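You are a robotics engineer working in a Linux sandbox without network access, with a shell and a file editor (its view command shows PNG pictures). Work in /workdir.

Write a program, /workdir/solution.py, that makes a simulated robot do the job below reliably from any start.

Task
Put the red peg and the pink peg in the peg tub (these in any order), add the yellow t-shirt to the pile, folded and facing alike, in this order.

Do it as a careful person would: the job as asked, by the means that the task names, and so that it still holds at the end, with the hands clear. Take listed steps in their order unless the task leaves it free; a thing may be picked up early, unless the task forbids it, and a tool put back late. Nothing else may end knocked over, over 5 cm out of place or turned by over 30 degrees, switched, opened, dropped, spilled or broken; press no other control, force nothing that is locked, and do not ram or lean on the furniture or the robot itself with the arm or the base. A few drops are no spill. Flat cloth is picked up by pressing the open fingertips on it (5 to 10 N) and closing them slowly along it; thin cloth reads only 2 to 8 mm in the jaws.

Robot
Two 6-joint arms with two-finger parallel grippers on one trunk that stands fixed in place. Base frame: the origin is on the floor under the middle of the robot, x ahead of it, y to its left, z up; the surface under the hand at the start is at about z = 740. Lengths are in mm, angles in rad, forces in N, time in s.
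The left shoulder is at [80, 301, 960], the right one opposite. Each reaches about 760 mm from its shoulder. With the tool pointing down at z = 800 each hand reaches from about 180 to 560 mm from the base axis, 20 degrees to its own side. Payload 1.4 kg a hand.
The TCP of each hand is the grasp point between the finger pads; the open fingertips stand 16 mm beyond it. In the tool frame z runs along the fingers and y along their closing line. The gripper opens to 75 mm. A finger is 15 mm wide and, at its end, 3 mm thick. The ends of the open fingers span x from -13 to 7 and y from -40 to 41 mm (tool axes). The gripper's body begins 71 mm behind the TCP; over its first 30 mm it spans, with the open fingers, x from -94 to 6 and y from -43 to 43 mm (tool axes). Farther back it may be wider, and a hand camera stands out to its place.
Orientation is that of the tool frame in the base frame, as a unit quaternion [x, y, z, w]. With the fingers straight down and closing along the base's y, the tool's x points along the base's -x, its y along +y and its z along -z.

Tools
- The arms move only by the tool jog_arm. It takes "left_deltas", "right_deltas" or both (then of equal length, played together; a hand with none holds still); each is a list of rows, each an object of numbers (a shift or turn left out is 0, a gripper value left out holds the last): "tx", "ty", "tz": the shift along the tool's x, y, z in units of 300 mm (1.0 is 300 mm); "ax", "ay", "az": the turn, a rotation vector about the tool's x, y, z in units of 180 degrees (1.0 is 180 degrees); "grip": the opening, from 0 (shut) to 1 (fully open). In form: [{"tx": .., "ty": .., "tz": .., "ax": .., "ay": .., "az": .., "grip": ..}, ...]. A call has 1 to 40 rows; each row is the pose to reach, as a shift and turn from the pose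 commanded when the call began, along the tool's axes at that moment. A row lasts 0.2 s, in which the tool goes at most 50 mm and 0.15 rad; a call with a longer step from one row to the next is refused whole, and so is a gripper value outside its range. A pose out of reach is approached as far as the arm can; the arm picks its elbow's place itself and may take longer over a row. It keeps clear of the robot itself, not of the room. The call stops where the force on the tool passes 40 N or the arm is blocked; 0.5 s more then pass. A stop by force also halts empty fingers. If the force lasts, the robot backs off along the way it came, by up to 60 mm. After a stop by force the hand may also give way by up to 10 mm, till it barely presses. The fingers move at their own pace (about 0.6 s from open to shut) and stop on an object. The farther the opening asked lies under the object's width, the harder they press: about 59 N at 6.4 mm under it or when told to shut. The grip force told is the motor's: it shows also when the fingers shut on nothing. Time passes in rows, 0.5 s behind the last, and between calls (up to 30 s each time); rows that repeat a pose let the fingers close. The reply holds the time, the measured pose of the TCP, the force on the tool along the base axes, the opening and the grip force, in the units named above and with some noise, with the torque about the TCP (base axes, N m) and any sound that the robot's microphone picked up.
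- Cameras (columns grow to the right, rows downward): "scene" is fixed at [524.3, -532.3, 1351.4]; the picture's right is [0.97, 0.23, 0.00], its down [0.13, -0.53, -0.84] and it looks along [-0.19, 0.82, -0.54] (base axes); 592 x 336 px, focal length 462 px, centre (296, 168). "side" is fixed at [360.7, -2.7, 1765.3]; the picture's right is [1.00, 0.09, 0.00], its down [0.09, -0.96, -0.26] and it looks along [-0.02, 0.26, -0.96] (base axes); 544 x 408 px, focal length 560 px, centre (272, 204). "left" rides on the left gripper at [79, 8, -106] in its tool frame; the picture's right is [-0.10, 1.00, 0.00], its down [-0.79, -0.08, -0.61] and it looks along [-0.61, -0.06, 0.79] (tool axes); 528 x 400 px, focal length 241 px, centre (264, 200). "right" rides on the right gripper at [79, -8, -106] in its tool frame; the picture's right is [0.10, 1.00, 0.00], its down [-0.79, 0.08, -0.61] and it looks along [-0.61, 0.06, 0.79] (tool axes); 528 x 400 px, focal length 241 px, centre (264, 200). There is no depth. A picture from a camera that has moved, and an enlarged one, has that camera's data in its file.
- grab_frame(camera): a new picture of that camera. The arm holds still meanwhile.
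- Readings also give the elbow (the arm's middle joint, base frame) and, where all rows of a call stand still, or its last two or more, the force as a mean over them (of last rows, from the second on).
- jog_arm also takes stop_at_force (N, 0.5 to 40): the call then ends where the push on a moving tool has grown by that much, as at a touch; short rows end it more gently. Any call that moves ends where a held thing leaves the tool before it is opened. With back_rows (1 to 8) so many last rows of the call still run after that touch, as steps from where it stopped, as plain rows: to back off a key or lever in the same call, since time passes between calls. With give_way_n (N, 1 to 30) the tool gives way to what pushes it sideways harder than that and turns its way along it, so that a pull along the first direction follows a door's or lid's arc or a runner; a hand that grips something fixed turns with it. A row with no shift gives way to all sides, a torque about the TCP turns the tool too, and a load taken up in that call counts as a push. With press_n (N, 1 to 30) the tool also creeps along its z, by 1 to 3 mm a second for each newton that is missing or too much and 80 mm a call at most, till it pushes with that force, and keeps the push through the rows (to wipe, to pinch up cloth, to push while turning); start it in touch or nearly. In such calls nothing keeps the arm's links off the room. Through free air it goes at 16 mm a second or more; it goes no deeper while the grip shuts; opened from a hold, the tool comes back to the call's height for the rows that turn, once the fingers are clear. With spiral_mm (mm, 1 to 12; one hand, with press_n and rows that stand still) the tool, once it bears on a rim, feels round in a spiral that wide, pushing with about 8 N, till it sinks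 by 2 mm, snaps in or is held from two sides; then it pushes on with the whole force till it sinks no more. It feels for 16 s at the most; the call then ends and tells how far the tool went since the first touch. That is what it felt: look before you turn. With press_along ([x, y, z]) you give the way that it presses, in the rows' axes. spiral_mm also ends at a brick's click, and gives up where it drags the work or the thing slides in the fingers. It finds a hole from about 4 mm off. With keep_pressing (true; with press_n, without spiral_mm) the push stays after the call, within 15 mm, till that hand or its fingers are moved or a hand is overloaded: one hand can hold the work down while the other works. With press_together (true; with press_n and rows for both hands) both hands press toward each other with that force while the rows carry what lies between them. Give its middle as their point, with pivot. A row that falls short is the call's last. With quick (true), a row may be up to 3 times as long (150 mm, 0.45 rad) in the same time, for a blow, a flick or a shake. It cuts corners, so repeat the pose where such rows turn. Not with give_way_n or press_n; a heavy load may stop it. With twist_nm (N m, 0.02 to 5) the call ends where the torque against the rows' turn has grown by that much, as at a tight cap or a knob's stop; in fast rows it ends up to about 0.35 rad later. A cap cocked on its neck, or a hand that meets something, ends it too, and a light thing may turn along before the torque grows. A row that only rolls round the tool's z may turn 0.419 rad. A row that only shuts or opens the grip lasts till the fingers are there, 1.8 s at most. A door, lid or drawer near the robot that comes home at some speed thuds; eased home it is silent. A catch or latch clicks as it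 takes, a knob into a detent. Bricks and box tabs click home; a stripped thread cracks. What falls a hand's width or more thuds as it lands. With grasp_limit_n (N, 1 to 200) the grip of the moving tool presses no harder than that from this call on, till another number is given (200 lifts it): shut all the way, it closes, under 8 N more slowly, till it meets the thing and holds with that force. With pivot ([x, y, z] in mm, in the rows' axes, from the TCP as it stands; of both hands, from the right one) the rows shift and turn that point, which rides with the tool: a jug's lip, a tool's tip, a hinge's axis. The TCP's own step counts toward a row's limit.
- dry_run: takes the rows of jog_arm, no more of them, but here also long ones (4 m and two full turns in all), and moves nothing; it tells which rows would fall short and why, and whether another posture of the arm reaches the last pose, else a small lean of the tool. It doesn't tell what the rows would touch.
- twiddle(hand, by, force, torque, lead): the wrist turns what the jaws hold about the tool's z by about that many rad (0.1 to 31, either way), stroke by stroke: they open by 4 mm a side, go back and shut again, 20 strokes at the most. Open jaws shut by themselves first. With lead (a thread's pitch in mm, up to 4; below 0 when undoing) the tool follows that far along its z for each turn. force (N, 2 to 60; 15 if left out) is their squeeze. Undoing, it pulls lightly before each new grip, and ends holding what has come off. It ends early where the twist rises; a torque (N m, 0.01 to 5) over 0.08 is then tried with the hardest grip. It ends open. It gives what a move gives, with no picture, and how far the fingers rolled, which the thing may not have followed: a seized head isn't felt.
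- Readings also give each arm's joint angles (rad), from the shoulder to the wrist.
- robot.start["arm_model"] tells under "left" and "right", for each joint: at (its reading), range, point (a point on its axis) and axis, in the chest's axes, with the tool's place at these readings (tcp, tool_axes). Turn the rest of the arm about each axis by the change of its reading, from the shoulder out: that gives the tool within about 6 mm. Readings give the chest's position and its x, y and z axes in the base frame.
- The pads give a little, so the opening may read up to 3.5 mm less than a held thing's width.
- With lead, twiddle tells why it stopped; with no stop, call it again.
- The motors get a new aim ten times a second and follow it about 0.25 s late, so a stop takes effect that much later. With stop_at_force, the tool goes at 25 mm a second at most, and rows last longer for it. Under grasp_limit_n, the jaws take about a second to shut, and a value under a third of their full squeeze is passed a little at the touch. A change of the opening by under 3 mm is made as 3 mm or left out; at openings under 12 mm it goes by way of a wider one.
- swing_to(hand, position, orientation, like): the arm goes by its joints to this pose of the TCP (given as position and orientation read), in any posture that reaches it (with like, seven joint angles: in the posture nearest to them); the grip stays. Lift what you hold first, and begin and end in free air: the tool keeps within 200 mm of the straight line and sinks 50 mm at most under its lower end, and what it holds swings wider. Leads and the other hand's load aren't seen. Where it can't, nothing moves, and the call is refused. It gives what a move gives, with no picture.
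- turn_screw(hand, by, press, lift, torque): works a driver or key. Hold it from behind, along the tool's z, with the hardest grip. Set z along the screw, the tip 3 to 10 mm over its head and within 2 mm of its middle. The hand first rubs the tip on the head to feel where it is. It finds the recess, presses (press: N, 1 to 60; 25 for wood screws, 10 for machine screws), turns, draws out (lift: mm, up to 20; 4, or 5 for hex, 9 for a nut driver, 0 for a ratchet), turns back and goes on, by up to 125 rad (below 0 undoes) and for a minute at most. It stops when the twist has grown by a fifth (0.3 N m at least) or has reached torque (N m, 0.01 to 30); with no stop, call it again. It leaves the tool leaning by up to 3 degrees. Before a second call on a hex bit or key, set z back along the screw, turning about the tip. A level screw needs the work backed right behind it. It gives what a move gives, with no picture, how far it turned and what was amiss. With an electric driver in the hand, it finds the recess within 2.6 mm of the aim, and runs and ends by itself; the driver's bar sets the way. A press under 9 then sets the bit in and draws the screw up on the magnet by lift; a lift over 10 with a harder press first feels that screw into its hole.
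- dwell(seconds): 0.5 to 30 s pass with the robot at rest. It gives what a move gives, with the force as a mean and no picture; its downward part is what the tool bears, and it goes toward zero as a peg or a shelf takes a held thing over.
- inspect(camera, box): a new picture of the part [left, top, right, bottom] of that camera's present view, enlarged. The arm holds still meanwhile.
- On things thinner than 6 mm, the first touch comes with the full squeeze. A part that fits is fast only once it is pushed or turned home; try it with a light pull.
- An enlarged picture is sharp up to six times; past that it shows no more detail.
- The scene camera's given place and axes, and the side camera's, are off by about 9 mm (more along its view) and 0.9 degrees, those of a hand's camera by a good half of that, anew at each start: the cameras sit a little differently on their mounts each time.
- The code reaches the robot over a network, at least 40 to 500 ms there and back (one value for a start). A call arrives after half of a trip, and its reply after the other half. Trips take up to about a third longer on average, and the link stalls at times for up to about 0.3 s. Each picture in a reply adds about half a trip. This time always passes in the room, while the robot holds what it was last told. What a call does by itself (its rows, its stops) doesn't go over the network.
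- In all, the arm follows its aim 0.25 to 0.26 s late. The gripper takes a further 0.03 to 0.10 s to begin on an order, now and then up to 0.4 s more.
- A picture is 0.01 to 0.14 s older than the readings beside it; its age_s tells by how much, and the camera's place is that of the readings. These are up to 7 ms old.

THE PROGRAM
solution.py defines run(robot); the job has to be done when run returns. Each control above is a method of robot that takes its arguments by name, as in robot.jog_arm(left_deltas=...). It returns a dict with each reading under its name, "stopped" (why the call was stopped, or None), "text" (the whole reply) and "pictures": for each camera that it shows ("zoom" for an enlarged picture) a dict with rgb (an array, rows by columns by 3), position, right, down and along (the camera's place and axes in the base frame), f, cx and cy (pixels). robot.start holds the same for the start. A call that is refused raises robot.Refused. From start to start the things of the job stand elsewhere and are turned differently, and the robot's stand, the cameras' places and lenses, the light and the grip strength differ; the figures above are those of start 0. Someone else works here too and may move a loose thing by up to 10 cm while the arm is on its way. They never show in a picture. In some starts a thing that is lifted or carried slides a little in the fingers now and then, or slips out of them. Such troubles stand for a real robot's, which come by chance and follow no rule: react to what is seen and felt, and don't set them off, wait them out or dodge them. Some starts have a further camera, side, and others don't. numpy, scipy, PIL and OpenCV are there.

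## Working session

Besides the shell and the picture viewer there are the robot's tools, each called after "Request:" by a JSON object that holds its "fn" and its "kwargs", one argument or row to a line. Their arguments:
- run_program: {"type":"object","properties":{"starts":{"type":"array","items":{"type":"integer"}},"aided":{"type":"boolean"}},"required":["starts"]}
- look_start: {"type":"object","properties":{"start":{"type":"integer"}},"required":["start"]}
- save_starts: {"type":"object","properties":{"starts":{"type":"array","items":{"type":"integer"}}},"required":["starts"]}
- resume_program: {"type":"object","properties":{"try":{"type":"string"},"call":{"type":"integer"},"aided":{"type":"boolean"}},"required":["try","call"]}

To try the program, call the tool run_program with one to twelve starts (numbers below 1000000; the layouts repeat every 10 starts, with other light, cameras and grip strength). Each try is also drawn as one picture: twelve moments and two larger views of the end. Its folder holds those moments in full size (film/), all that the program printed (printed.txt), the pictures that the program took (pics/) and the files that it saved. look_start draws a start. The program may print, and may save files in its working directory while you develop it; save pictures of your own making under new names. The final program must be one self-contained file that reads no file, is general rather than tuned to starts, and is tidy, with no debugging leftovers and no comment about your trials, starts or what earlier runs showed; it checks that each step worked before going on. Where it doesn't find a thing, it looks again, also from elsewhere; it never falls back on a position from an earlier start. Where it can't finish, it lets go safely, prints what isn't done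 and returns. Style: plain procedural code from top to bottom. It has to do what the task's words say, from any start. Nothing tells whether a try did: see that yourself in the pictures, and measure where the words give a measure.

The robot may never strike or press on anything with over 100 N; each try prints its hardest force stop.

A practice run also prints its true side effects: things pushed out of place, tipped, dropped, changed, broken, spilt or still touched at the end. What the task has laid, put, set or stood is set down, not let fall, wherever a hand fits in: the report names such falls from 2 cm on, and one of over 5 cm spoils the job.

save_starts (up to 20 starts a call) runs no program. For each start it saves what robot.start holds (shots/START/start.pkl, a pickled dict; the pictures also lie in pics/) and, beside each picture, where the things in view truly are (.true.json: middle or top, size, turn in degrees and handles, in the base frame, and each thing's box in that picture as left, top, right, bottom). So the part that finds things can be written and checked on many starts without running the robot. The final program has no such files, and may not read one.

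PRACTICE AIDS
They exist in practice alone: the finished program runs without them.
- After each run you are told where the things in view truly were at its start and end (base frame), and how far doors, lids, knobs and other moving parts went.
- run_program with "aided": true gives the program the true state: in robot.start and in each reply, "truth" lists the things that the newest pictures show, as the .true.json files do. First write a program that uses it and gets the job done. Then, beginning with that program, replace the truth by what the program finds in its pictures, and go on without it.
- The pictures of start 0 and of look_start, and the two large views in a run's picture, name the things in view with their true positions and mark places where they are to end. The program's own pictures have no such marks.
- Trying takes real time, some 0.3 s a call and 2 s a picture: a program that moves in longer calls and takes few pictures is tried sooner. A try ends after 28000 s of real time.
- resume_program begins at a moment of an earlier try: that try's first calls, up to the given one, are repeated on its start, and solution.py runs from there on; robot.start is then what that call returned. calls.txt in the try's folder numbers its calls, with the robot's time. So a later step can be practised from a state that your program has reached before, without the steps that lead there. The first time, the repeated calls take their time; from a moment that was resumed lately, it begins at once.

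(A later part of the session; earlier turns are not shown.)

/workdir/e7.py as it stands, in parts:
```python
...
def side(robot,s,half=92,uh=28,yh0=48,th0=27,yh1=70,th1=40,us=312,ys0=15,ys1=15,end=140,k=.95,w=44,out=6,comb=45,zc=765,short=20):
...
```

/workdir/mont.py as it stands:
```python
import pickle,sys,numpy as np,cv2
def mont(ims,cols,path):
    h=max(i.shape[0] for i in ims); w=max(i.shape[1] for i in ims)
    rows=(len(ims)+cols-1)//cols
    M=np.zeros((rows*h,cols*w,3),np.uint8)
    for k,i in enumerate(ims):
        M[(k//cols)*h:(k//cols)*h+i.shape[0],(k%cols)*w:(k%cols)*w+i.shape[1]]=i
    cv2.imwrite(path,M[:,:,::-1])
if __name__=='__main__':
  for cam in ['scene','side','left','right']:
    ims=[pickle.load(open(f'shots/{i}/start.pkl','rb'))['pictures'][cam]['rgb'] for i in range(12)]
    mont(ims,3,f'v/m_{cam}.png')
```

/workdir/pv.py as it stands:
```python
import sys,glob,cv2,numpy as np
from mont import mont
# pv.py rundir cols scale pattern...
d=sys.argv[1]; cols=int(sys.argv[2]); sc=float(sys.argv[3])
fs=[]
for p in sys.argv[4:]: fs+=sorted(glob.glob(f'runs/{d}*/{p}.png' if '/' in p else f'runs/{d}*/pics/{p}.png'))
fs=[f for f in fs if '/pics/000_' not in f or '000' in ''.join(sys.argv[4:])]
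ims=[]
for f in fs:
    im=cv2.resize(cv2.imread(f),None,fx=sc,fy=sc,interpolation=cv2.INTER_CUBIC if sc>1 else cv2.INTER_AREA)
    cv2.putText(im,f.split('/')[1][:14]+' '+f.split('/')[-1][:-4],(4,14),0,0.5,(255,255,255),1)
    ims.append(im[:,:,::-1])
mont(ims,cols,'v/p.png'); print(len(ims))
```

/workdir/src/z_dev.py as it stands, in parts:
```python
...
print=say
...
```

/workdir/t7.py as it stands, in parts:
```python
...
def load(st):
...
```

```bash
cd /workdir && cat > t11.py <<'EOF'
import pickle,glob,numpy as np
from scipy.optimize import least_squares
import matplotlib; 
np.set_printoptions(precision=2,suppress=True,linewidth=200)
EOF
python3 -c "import matplotlib" ; cat > t11.py <<'EOF'
import pickle,glob,numpy as np,cv2
np.set_printoptions(precision=2,suppress=True,linewidth=200)
PLAY=np.array([0.35, 1.3, 1.15, 1.2, 0.75, 2.1])
D=[]
for f in sorted(glob.glob('runs/013*/moves.pkl')):
    for d in pickle.load(open(f,'rb')):
        if d['ok'] and len(d['qs'])>2: D.append(dict(d,f=f))
print(len(D))
for ff in (0,1):
  for st in (6,12,25,40):
    E=np.array([d['e'] for d in D if d['ff']==ff and d['step']==st]); print(ff,st,len(E),E.mean(0),E.std(0),np.percentile(np.linalg.norm(E,axis=1),[50,90,100]))
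im=np.full((4*230,6*260,3),255,'u1')
col={6:(255,0,0),12:(0,160,0),25:(0,140,255),40:(0,0,220)}
for d in D:
    v=np.degrees(d['qs'][-1]-d['qs'][-2]); lag=np.degrees(d['qs'][-1]-d['q'])+d['ff']*PLAY*d['lead'][-1]
    r=[6,12,25,40].index(d['step'])
    for j in range(6):
        x=130+260*j+np.arcsinh(v[j]/.2)*30; y=115+230*r-lag[j]*35
        cv2.circle(im,(int(x),int(y)),2,(0,0,220) if d['ff'] else (220,0,0),-1)
for r in range(4):
    for j in range(6):
        for k in (-2,-1,0,1,2): cv2.line(im,(260*j+5,115+230*r+35*k),(260*j+255,115+230*r+35*k),(190,190,190) if k else (0,0,0))
        for k in (-3,-1,-.3,0,.3,1,3): x=int(130+260*j+np.arcsinh(k/.2)*30); cv2.line(im,(x,230*r+10),(x,230*r+220),(190,190,190))
cv2.imwrite('v/p.png',im)
EOF
python3 t11.py
```

```text
780
0 6 100 [-1.25  0.05 -1.91] [3.42 3.2  9.37] [10.13 16.08 19.6 ]
0 12 136 [ 0.12 -0.7  -0.89] [ 3.66  3.21 10.37] [ 9.98 16.34 32.23]
0 25 90 [-0.44 -0.52  0.61] [6.13 3.45 8.73] [10.35 15.58 21.06]
0 40 94 [ 1.16  0.08 -0.86] [7.29 3.44 8.43] [10.21 17.48 25.28]
1 6 72 [-1.21 -0.25 -1.85] [2.6  2.25 4.02] [ 3.23  7.95 24.  ]
1 12 106 [-1.17  0.05 -2.22] [2.47 1.47 3.71] [ 3.55  8.44 15.88]
1 25 84 [-1.16 -0.05 -2.09] [3.85 1.68 3.34] [ 4.72  8.21 15.26]
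1 40 98 [ 0.58 -0.11 -0.78] [5.42 2.46 3.64] [ 5.99 10.95 16.38]Traceback (most recent call last):
  File "<string>", line 1, in <module>
    import matplotlib
ModuleNotFoundError: No module named 'matplotlib'
```

View /workdir/v/p.png

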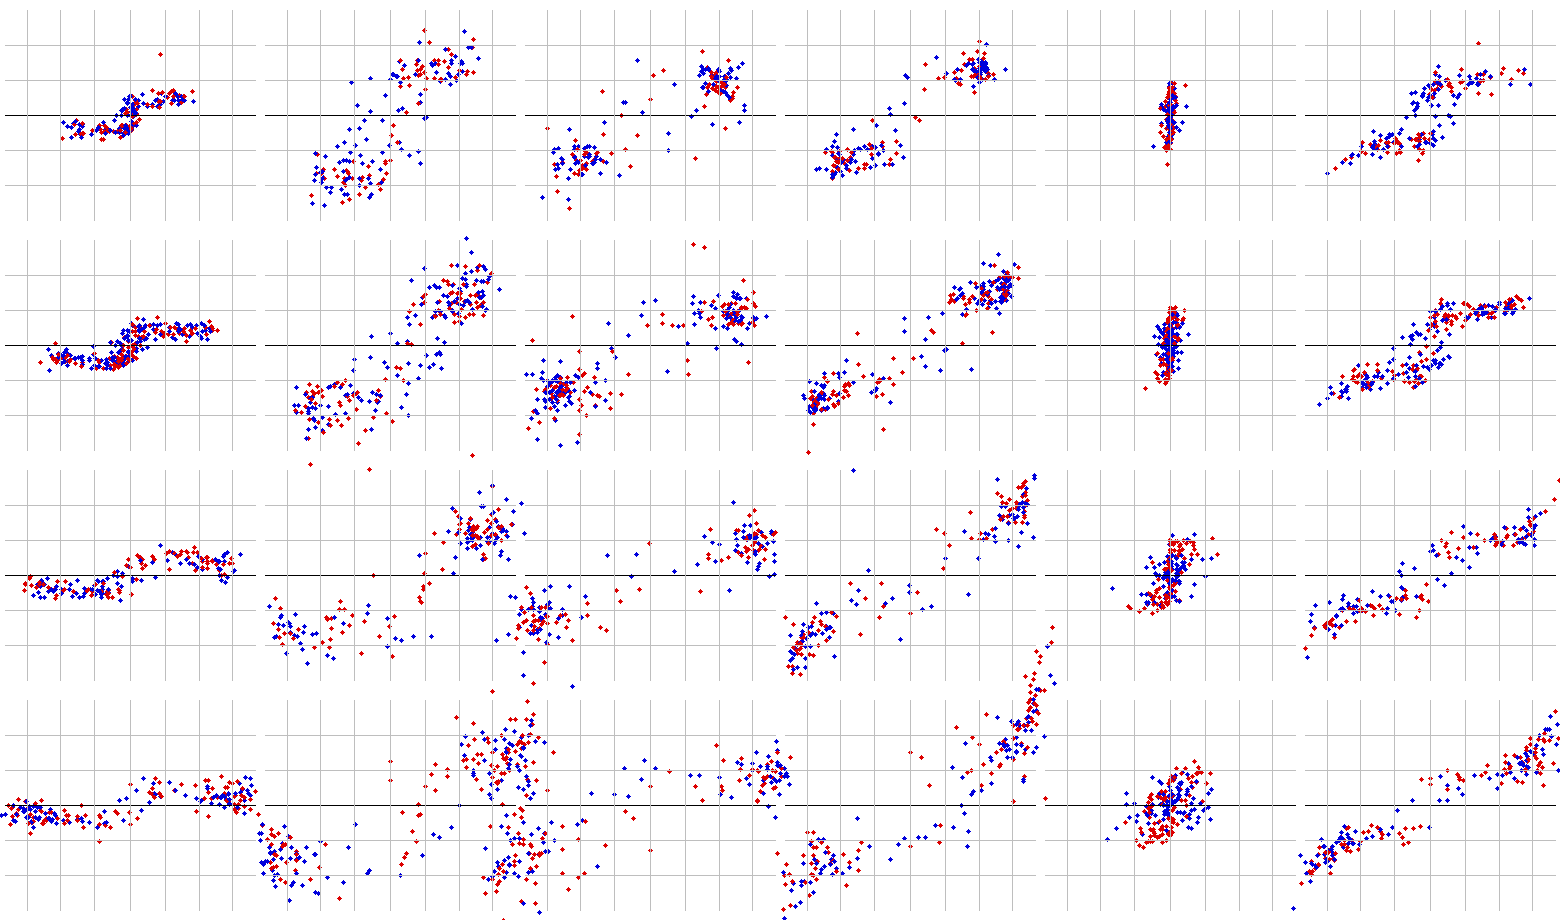

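```bash
cd /workdir && cat >> t11.py <<'EOF'
for f in sorted(set(d['f'] for d in D)):
  for h in ('left','right'):
    E=[d for d in D if d['f']==f and d['h']==h and d['step']<=12]
    V=np.degrees([d['qs'][-1]-d['a0'] for d in E]); v=np.degrees([d['qs'][-1]-d['qs'][-2] for d in E]); L=np.array([np.degrees(d['qs'][-1]-d['q'])+d['ff']*PLAY*d['lead'][-1] for d in E])
    r=np.array([np.hypot(d['tip'][0]-60,abs(d['tip'][1])-300) for d in E]); out=[]
    for j in (0,1,2,3,5):
        k=(np.abs(V[:,j])>(1 if j in(0,5) else 2.5))&(V[:,j]*v[:,j]>0); s=np.sign(V[k,j])
        A=np.c_[s,np.ones(len(s))]
        if j==1: A=np.c_[A,s*(r[k]-400)/100,(r[k]-400)/100]
        c=np.linalg.lstsq(A,L[k,j],rcond=None)[0]; out.append(f'j{j+1} {c} sd {np.std(L[k,j]-A@c):.2f}')
    print(f[9:16],h,*out,sep=' | ')
for d in D:
    if d['ff'] and d['step']<=12 and np.linalg.norm(d['e'])>9: print(d['tip'].round(),d['e'].round(),np.degrees(d['q']-d['qs'][-1]),'q3',d['q'][2],'moved',np.degrees(d['qs'][-1]-d['a0']).round(1))
EOF
python3 t11.py | tail -n +10
```

```text
start0/ | left | j1 [ 0.4  -0.05] sd 0.11 | j2 [ 1.52 -0.18  0.24  0.02] sd 0.32 | j3 [ 1.15 -0.18] sd 0.34 | j4 [ 1.31 -0.  ] sd 0.26 | j6 [ 0.91 -0.03] sd 0.17
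start0/ | right | j1 [ 0.5  -0.01] sd 0.10 | j2 [ 1.54 -0.23  0.28 -0.04] sd 0.32 | j3 [ 1.14 -0.1 ] sd 0.51 | j4 [ 1.43 -0.01] sd 0.33 | j6 [0.84 0.09] sd 0.23
start22 | left | j1 [ 0.32 -0.01] sd 0.13 | j2 [ 1.65 -0.25  0.26 -0.03] sd 0.40 | j3 [ 1.04 -0.24] sd 0.55 | j4 [1.34 0.02] sd 0.43 | j6 [ 1.03 -0.  ] sd 0.27
start22 | right | j1 [0.46 0.08] sd 0.11 | j2 [ 1.68 -0.27  0.23  0.03] sd 0.24 | j3 [ 1.  -0.3] sd 0.38 | j4 [1.62 0.  ] sd 0.32 | j6 [0.93 0.04] sd 0.23
start26 | left | j1 [0.43 0.03] sd 0.16 | j2 [ 1.71 -0.12  0.37  0.01] sd 0.31 | j3 [ 1.23 -0.19] sd 0.35 | j4 [1.49 0.01] sd 0.32 | j6 [1.   0.08] sd 0.17
start26 | right | j1 [0.46 0.03] sd 0.27 | j2 [ 1.74 -0.09  0.36  0.06] sd 0.27 | j3 [ 0.97 -0.43] sd 0.60 | j4 [ 1.51 -0.07] sd 0.81 | j6 [ 1.15 -0.03] sd 0.29
[601. 297. 961.] [ -2.  -3. -10.] [0.25 0.86 0.41 0.11 0.13 1.14] q3 0.599 moved [ 3.8 -4.1  5.5 -5.4 -0.3  4.9]
[ 526. -305.  857.] [-4.  1. -9.] [-0.05  1.36 -0.36  0.64 -0.17  0.96] q3 1.04 moved [  4.2 -12.6  26.  -13.4  -0.2   8.9]
[608. 445. 958.] [ -4.   1. -15.] [-0.04  2.27 -1.63  1.88  0.08 -1.24] q3 0.496 moved [  0.6  -0.5   1.5 -13.2  -0.2  -1.4]
[519. 243. 895.] [ -3.   1. -11.] [-0.05  1.2   0.36  0.05 -0.04 -1.04] q3 0.927 moved [-1.2 -3.8 12.9 -7.   0.1 -2.4]
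[ 612. -224.  917.] [ -8.  -5. -15.] [-0.27  0.63  1.52  0.66  0.09 -1.29] q3 0.686 moved [ 1.7 -2.7  6.9 -0.1  0.1 -1.3]
[565. 199. 968.] [ -1.  -4. -11.] [ 0.4   2.1  -1.71  1.23  0.23  1.22] q3 0.585 moved [-0.3 -8.4  4.6 -2.2 -0.1  0.2]
[594. 305. 959.] [ -5.  -1. -12.] [ 0.09  0.17  1.99 -0.02  0.2   0.89] q3 0.572 moved [ 4.4 -0.8  2.6  4.3  0.2  7.3]
[564. 285. 858.] [ -2.  -2. -11.] [ 0.14  1.01  0.62 -0.42 -0.    1.33] q3 0.866 moved [ 1.3 -9.1 11.6 -2.4 -0.1  1.7]
[ 491. -215.  885.] [ -6.  -3. -10.] [-0.21  1.    0.54  0.44 -0.03 -1.01] q3 1.208 moved [  0.8  -1.8  16.4 -14.6   0.1  -4.7]
[ 541. -335.  852.] [ -6.   0. -11.] [ 0.01  0.47  1.66 -0.63  0.01 -0.84] q3 0.946 moved [ -4.9 -10.7  17.8  -5.1   0.1  -4.4]
[ 636. -364.  860.] [-16. -14.  12.] [-1.38 -0.78 -1.82  5.04  0.67  0.05] q3 0.489 moved [ 1.4  1.9 -2.7 -3.3 -0.2  2.9]
[ 520. -302.  915.] [ -4.   3. -12.] [0.27 1.2  0.58 0.24 0.   0.77] q3 0.929 moved [-0.3 -6.9 20.8 -7.8  0.   9.5]
[ 470. -179.  968.] [-1.  1. -9.] [ 0.05  1.01  0.49 -0.09 -0.21  1.09] q3 1.086 moved [ 1.9 -4.6  0.6  4.  -0.1  2.3]
```

```bash
cd /workdir && cat > vv.py <<'EOF'
import sys,glob,pickle,cv2,numpy as np
from mont import mont
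# vv.py cols scale mode(r raw,l labels,b both) run/viewNNN ...
PAL=np.array([(0,0,0),(190,190,190),(240,220,0),(0,170,0),(230,0,0),(255,120,220),(0,80,255),(120,70,20)],'u1')
cols=int(sys.argv[1]); sc=float(sys.argv[2]); mode=sys.argv[3]; ims=[]
for p in sys.argv[4:]:
    r,n=p.split('/')
    for f in sorted(glob.glob(f'runs/{r}/view{n}_*.pkl')):
        v=pickle.load(open(f,'rb'))
        for im in ([v['rgb']] if mode=='r' else [PAL[v['labels']]] if mode=='l' else [v['rgb'],PAL[v['labels']]]):
            im=cv2.resize(np.ascontiguousarray(im),None,fx=sc,fy=sc,interpolation=cv2.INTER_AREA if sc<1 else cv2.INTER_CUBIC)
            cv2.putText(im,f[5:-4].replace('_start',' s').replace('/view',' '),(4,14),0,0.5,(255,255,255),1); ims.append(im)
mont(ims,cols,'v/p.png'); print(len(ims))
EOF
grep -n "peg \[\|^tub\|cannot" runs/011_start29/log.txt runs/011_start28/log.txt runs/011_start21/log.txt runs/011_start24/log.txt -B1 | cut -c6-150 | head -70; python3 vv.py 4 0.8 b 011_start22/01[578] 011_start22/021
```

```text
011_start29/log.txt-40-  view019_left
011_start29/log.txt:41:red peg [279. 241. -13.  79.  20.] [205. 138.  90.  89.  37.]

011_start29/log.txt-51-  view021_left
011_start29/log.txt:52:pink peg [340. 288.  -0.  83.  23.] [343. 287.  -1.  88.  23.]

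011_start29/log.txt-57-  view022_left
011_start29/log.txt:58:tub [655. 539. -69. 142.  98.] [656. 543. -68. 138.  91.]
011_start29/log.txt:59:the left hand cannot reach [646. 536. 810.]

011_start28/log.txt-40-  view017_left
011_start28/log.txt:41:red peg [290. 373. -17.  76.  23.] [288. 370. -16.  92.  24.]

011_start28/log.txt-55-  view019_left
011_start28/log.txt:56:red peg [286. 372. -17.  83.  22.] [289. 369. -17.  91.  24.]

011_start28/log.txt-61-  view020_left
011_start28/log.txt:62:tub [703. 431.  -7. 148.  92.] [695. 432.  -8. 154.  89.]
011_start28/log.txt:63:the left hand cannot reach [705. 445. 810.]

011_start28/log.txt-71-  view022_left
011_start28/log.txt:72:pink peg [417. 358.   7.  78.  23.] [419. 358.   5. 102.  24.]

011_start28/log.txt-82-  view024_left
011_start28/log.txt:83:pink peg [422. 359.   4.  84.  23.] [420. 357.   5. 102.  24.]

011_start28/log.txt-92-  view026_left
011_start28/log.txt:93:pink peg [421. 359.   4.  84.  22.] [417. 358.   4.  98.  24.]

011_start28/log.txt-98-  view027_left
011_start28/log.txt:99:tub [703. 431.  -7. 148.  92.] [696. 433.  -6. 153.  89.]

011_start21/log.txt-45-  view021_left
011_start21/log.txt:46:red peg [245. 365.  19.  82.  22.] [250. 364.  19.  90.  24.]

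011_start21/log.txt-51-  view022_left
011_start21/log.txt:52:tub [612. 548.  75. 144.  92.] [610. 551.  76. 143.  90.]

011_start21/log.txt-67-  view025_left
011_start21/log.txt:68:pink peg [388. 327.  35.  85.  24.] [387. 328.  36.  91.  24.]

011_start21/log.txt-73-  view026_left
011_start21/log.txt:74:tub [611. 546.  75. 142.  91.] [611. 549.  76. 141.  90.]
011_start21/log.txt:75:the left hand cannot reach [603. 549. 810.]

011_start24/log.txt-38-  view017_left
011_start24/log.txt:39:red peg [294. 336.   9.  82.  22.] [296. 333.   9.  90.  24.]

011_start24/log.txt-44-  view018_left
011_start24/log.txt:45:tub [658. 450. -38. 139.  98.] [657. 457. -38. 139.  91.]

011_start24/log.txt-60-  view023_left
011_start24/log.txt:61:pink peg [411. 294.  -6.  84.  23.] [413. 291.  -6.  90.  24.]

011_start24/log.txt-66-  view024_left
011_start24/log.txt:67:tub [649. 439. -38. 136. 111.] None

011_start24/log.txt-81-  view032_left
011_start24/log.txt:82:tub [655. 436. -38. 123. 110.] None

011_start24/log.txt-96-  view040_left
011_start24/log.txt:97:tub [654. 437. -38. 121. 110.] None
8
```

View /workdir/v/p.png

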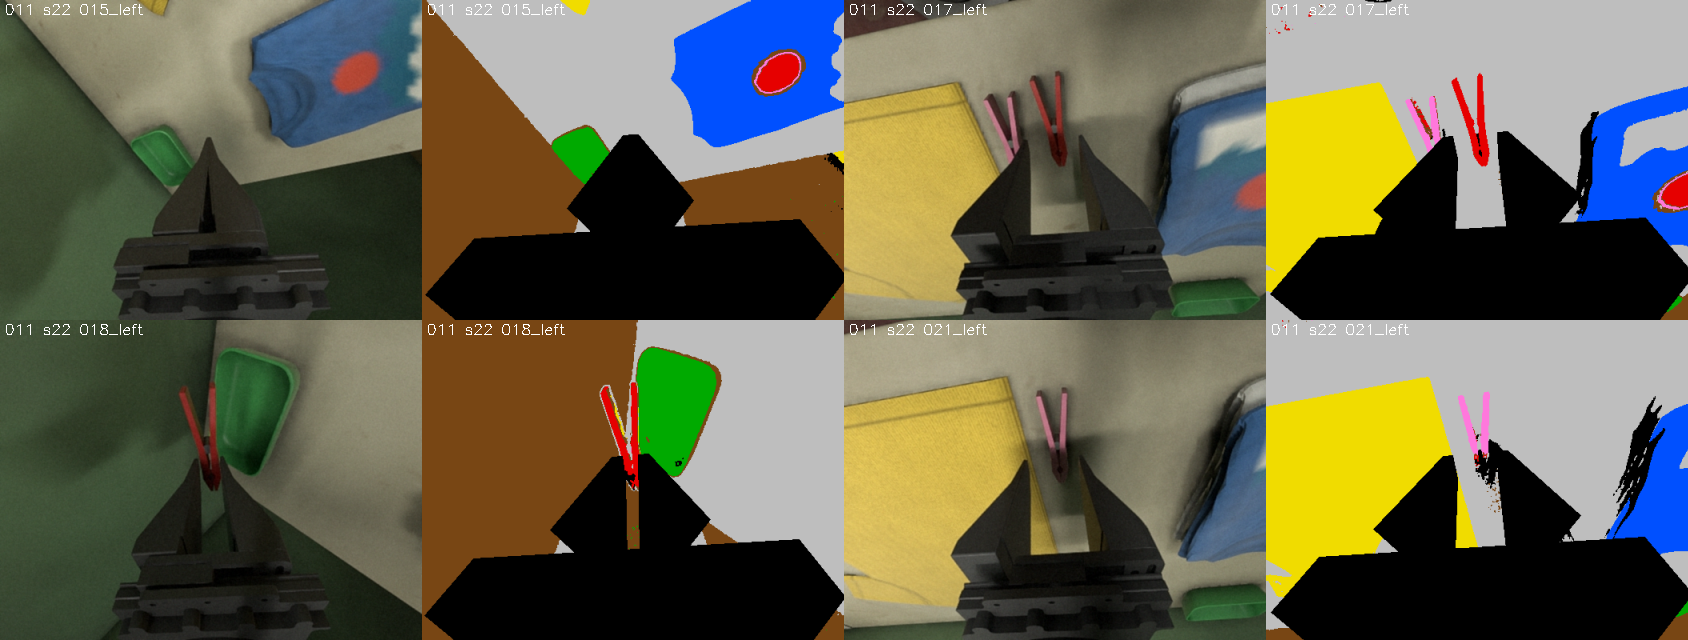

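```bash
cd /workdir && ls runs/009_start3/pics runs/009_start3/film; python3 pv.py 009_start3 4 0.75 '*scene' '*side'
```

```text
runs/009_start3/film:
00_0s.png
01_6s.png
02_17s.png
03_23s.png
04_30s.png
05_37s.png
06_50s.png
07_57s.png
08_62s.png
09_66s.png
10_75s.png
11_78s.png

runs/009_start3/pics:
000_left.json
000_left.png
000_right.json
000_right.png
000_scene.json
000_scene.png
000_side.json
000_side.png
006_side.json
006_side.png
015_right.json
015_right.png
019_side.json
019_side.png
028_left.json
028_left.png
032_side.json
032_side.png
036_left.json
036_left.png
037_right.json
037_right.png
039_left.json
039_left.png
040_right.json
040_right.png
043_side.json
043_side.png
045_left.json
045_left.png
046_right.json
046_right.png
047_side.json
047_side.png
051_side.json
051_side.png
052_scene.json
052_scene.png
056_left.json
056_left.png
058_left.json
058_left.png
060_scene.json
060_scene.png
061_right.json
061_right.png
8
```

View /workdir/v/p.png

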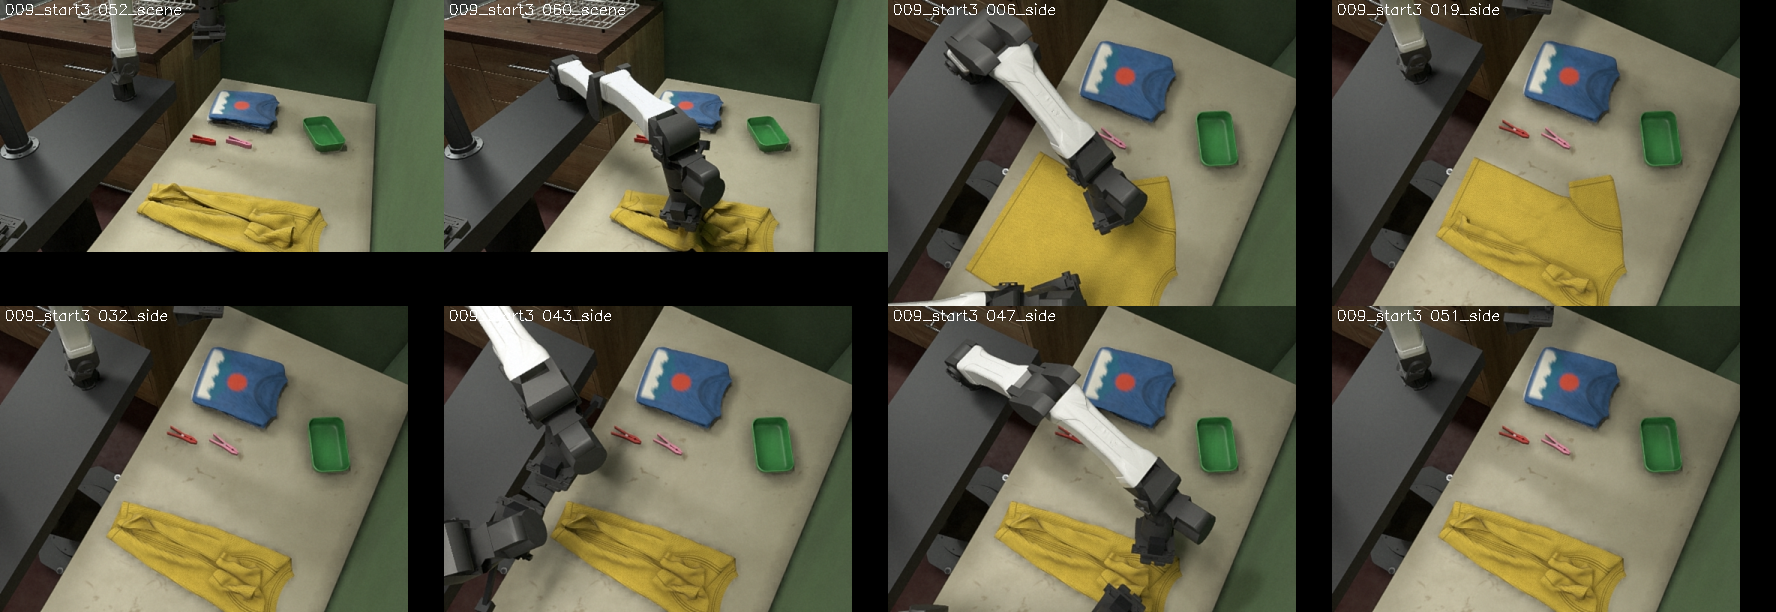

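```bash
cd /workdir && for s in 1 10 11 12 16 7 8; do echo $s $(ls runs/009_start$s/pics/*.png | xargs -n1 basename | tail -12 | tr '\n' ' '); done; python3 - <<'EOF'
import glob,cv2
from mont import mont
ims=[]
for s in (10,12,11):
    fs=sorted(glob.glob(f'runs/009_start{s}/pics/*scene.png')+glob.glob(f'runs/009_start{s}/pics/*side.png'))[-8:]
    for f in fs:
        im=cv2.resize(cv2.imread(f),(420,280),interpolation=cv2.INTER_AREA)[:,:,::-1].copy(); cv2.putText(im,f[9:],(4,14),0,.45,(255,255,255)); ims.append(im)
mont(ims,4,'v/p.png')
EOF
```

```text
1 052_side.png 053_scene.png 057_left.png 059_left.png 061_scene.png 062_right.png 064_scene.png 065_side.png 068_scene.png 069_left.png 073_side.png 074_scene.png
10 051_side.png 052_scene.png 056_left.png 058_left.png 061_scene.png 062_right.png 065_scene.png 066_side.png 068_scene.png 069_left.png 073_side.png 074_scene.png
11 052_side.png 053_scene.png 057_left.png 059_left.png 062_scene.png 063_right.png 066_scene.png 067_side.png 069_scene.png 070_left.png 074_side.png 075_scene.png
12 051_side.png 052_scene.png 056_left.png 058_left.png 060_scene.png 061_right.png 063_scene.png 064_side.png 067_scene.png 068_left.png 072_side.png 073_scene.png
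16 051_side.png 052_scene.png 056_left.png 058_left.png 060_scene.png 061_right.png 064_scene.png 065_side.png 067_scene.png 068_left.png 072_side.png 073_scene.png
7 052_side.png 053_scene.png 057_left.png 059_left.png 062_scene.png 063_right.png 066_scene.png 067_side.png 069_scene.png 070_left.png 074_side.png 075_scene.png
8 052_side.png 053_scene.png 057_left.png 059_left.png 062_scene.png 063_right.png 066_scene.png 067_side.png 069_scene.png 070_left.png 074_side.png 075_scene.png
```

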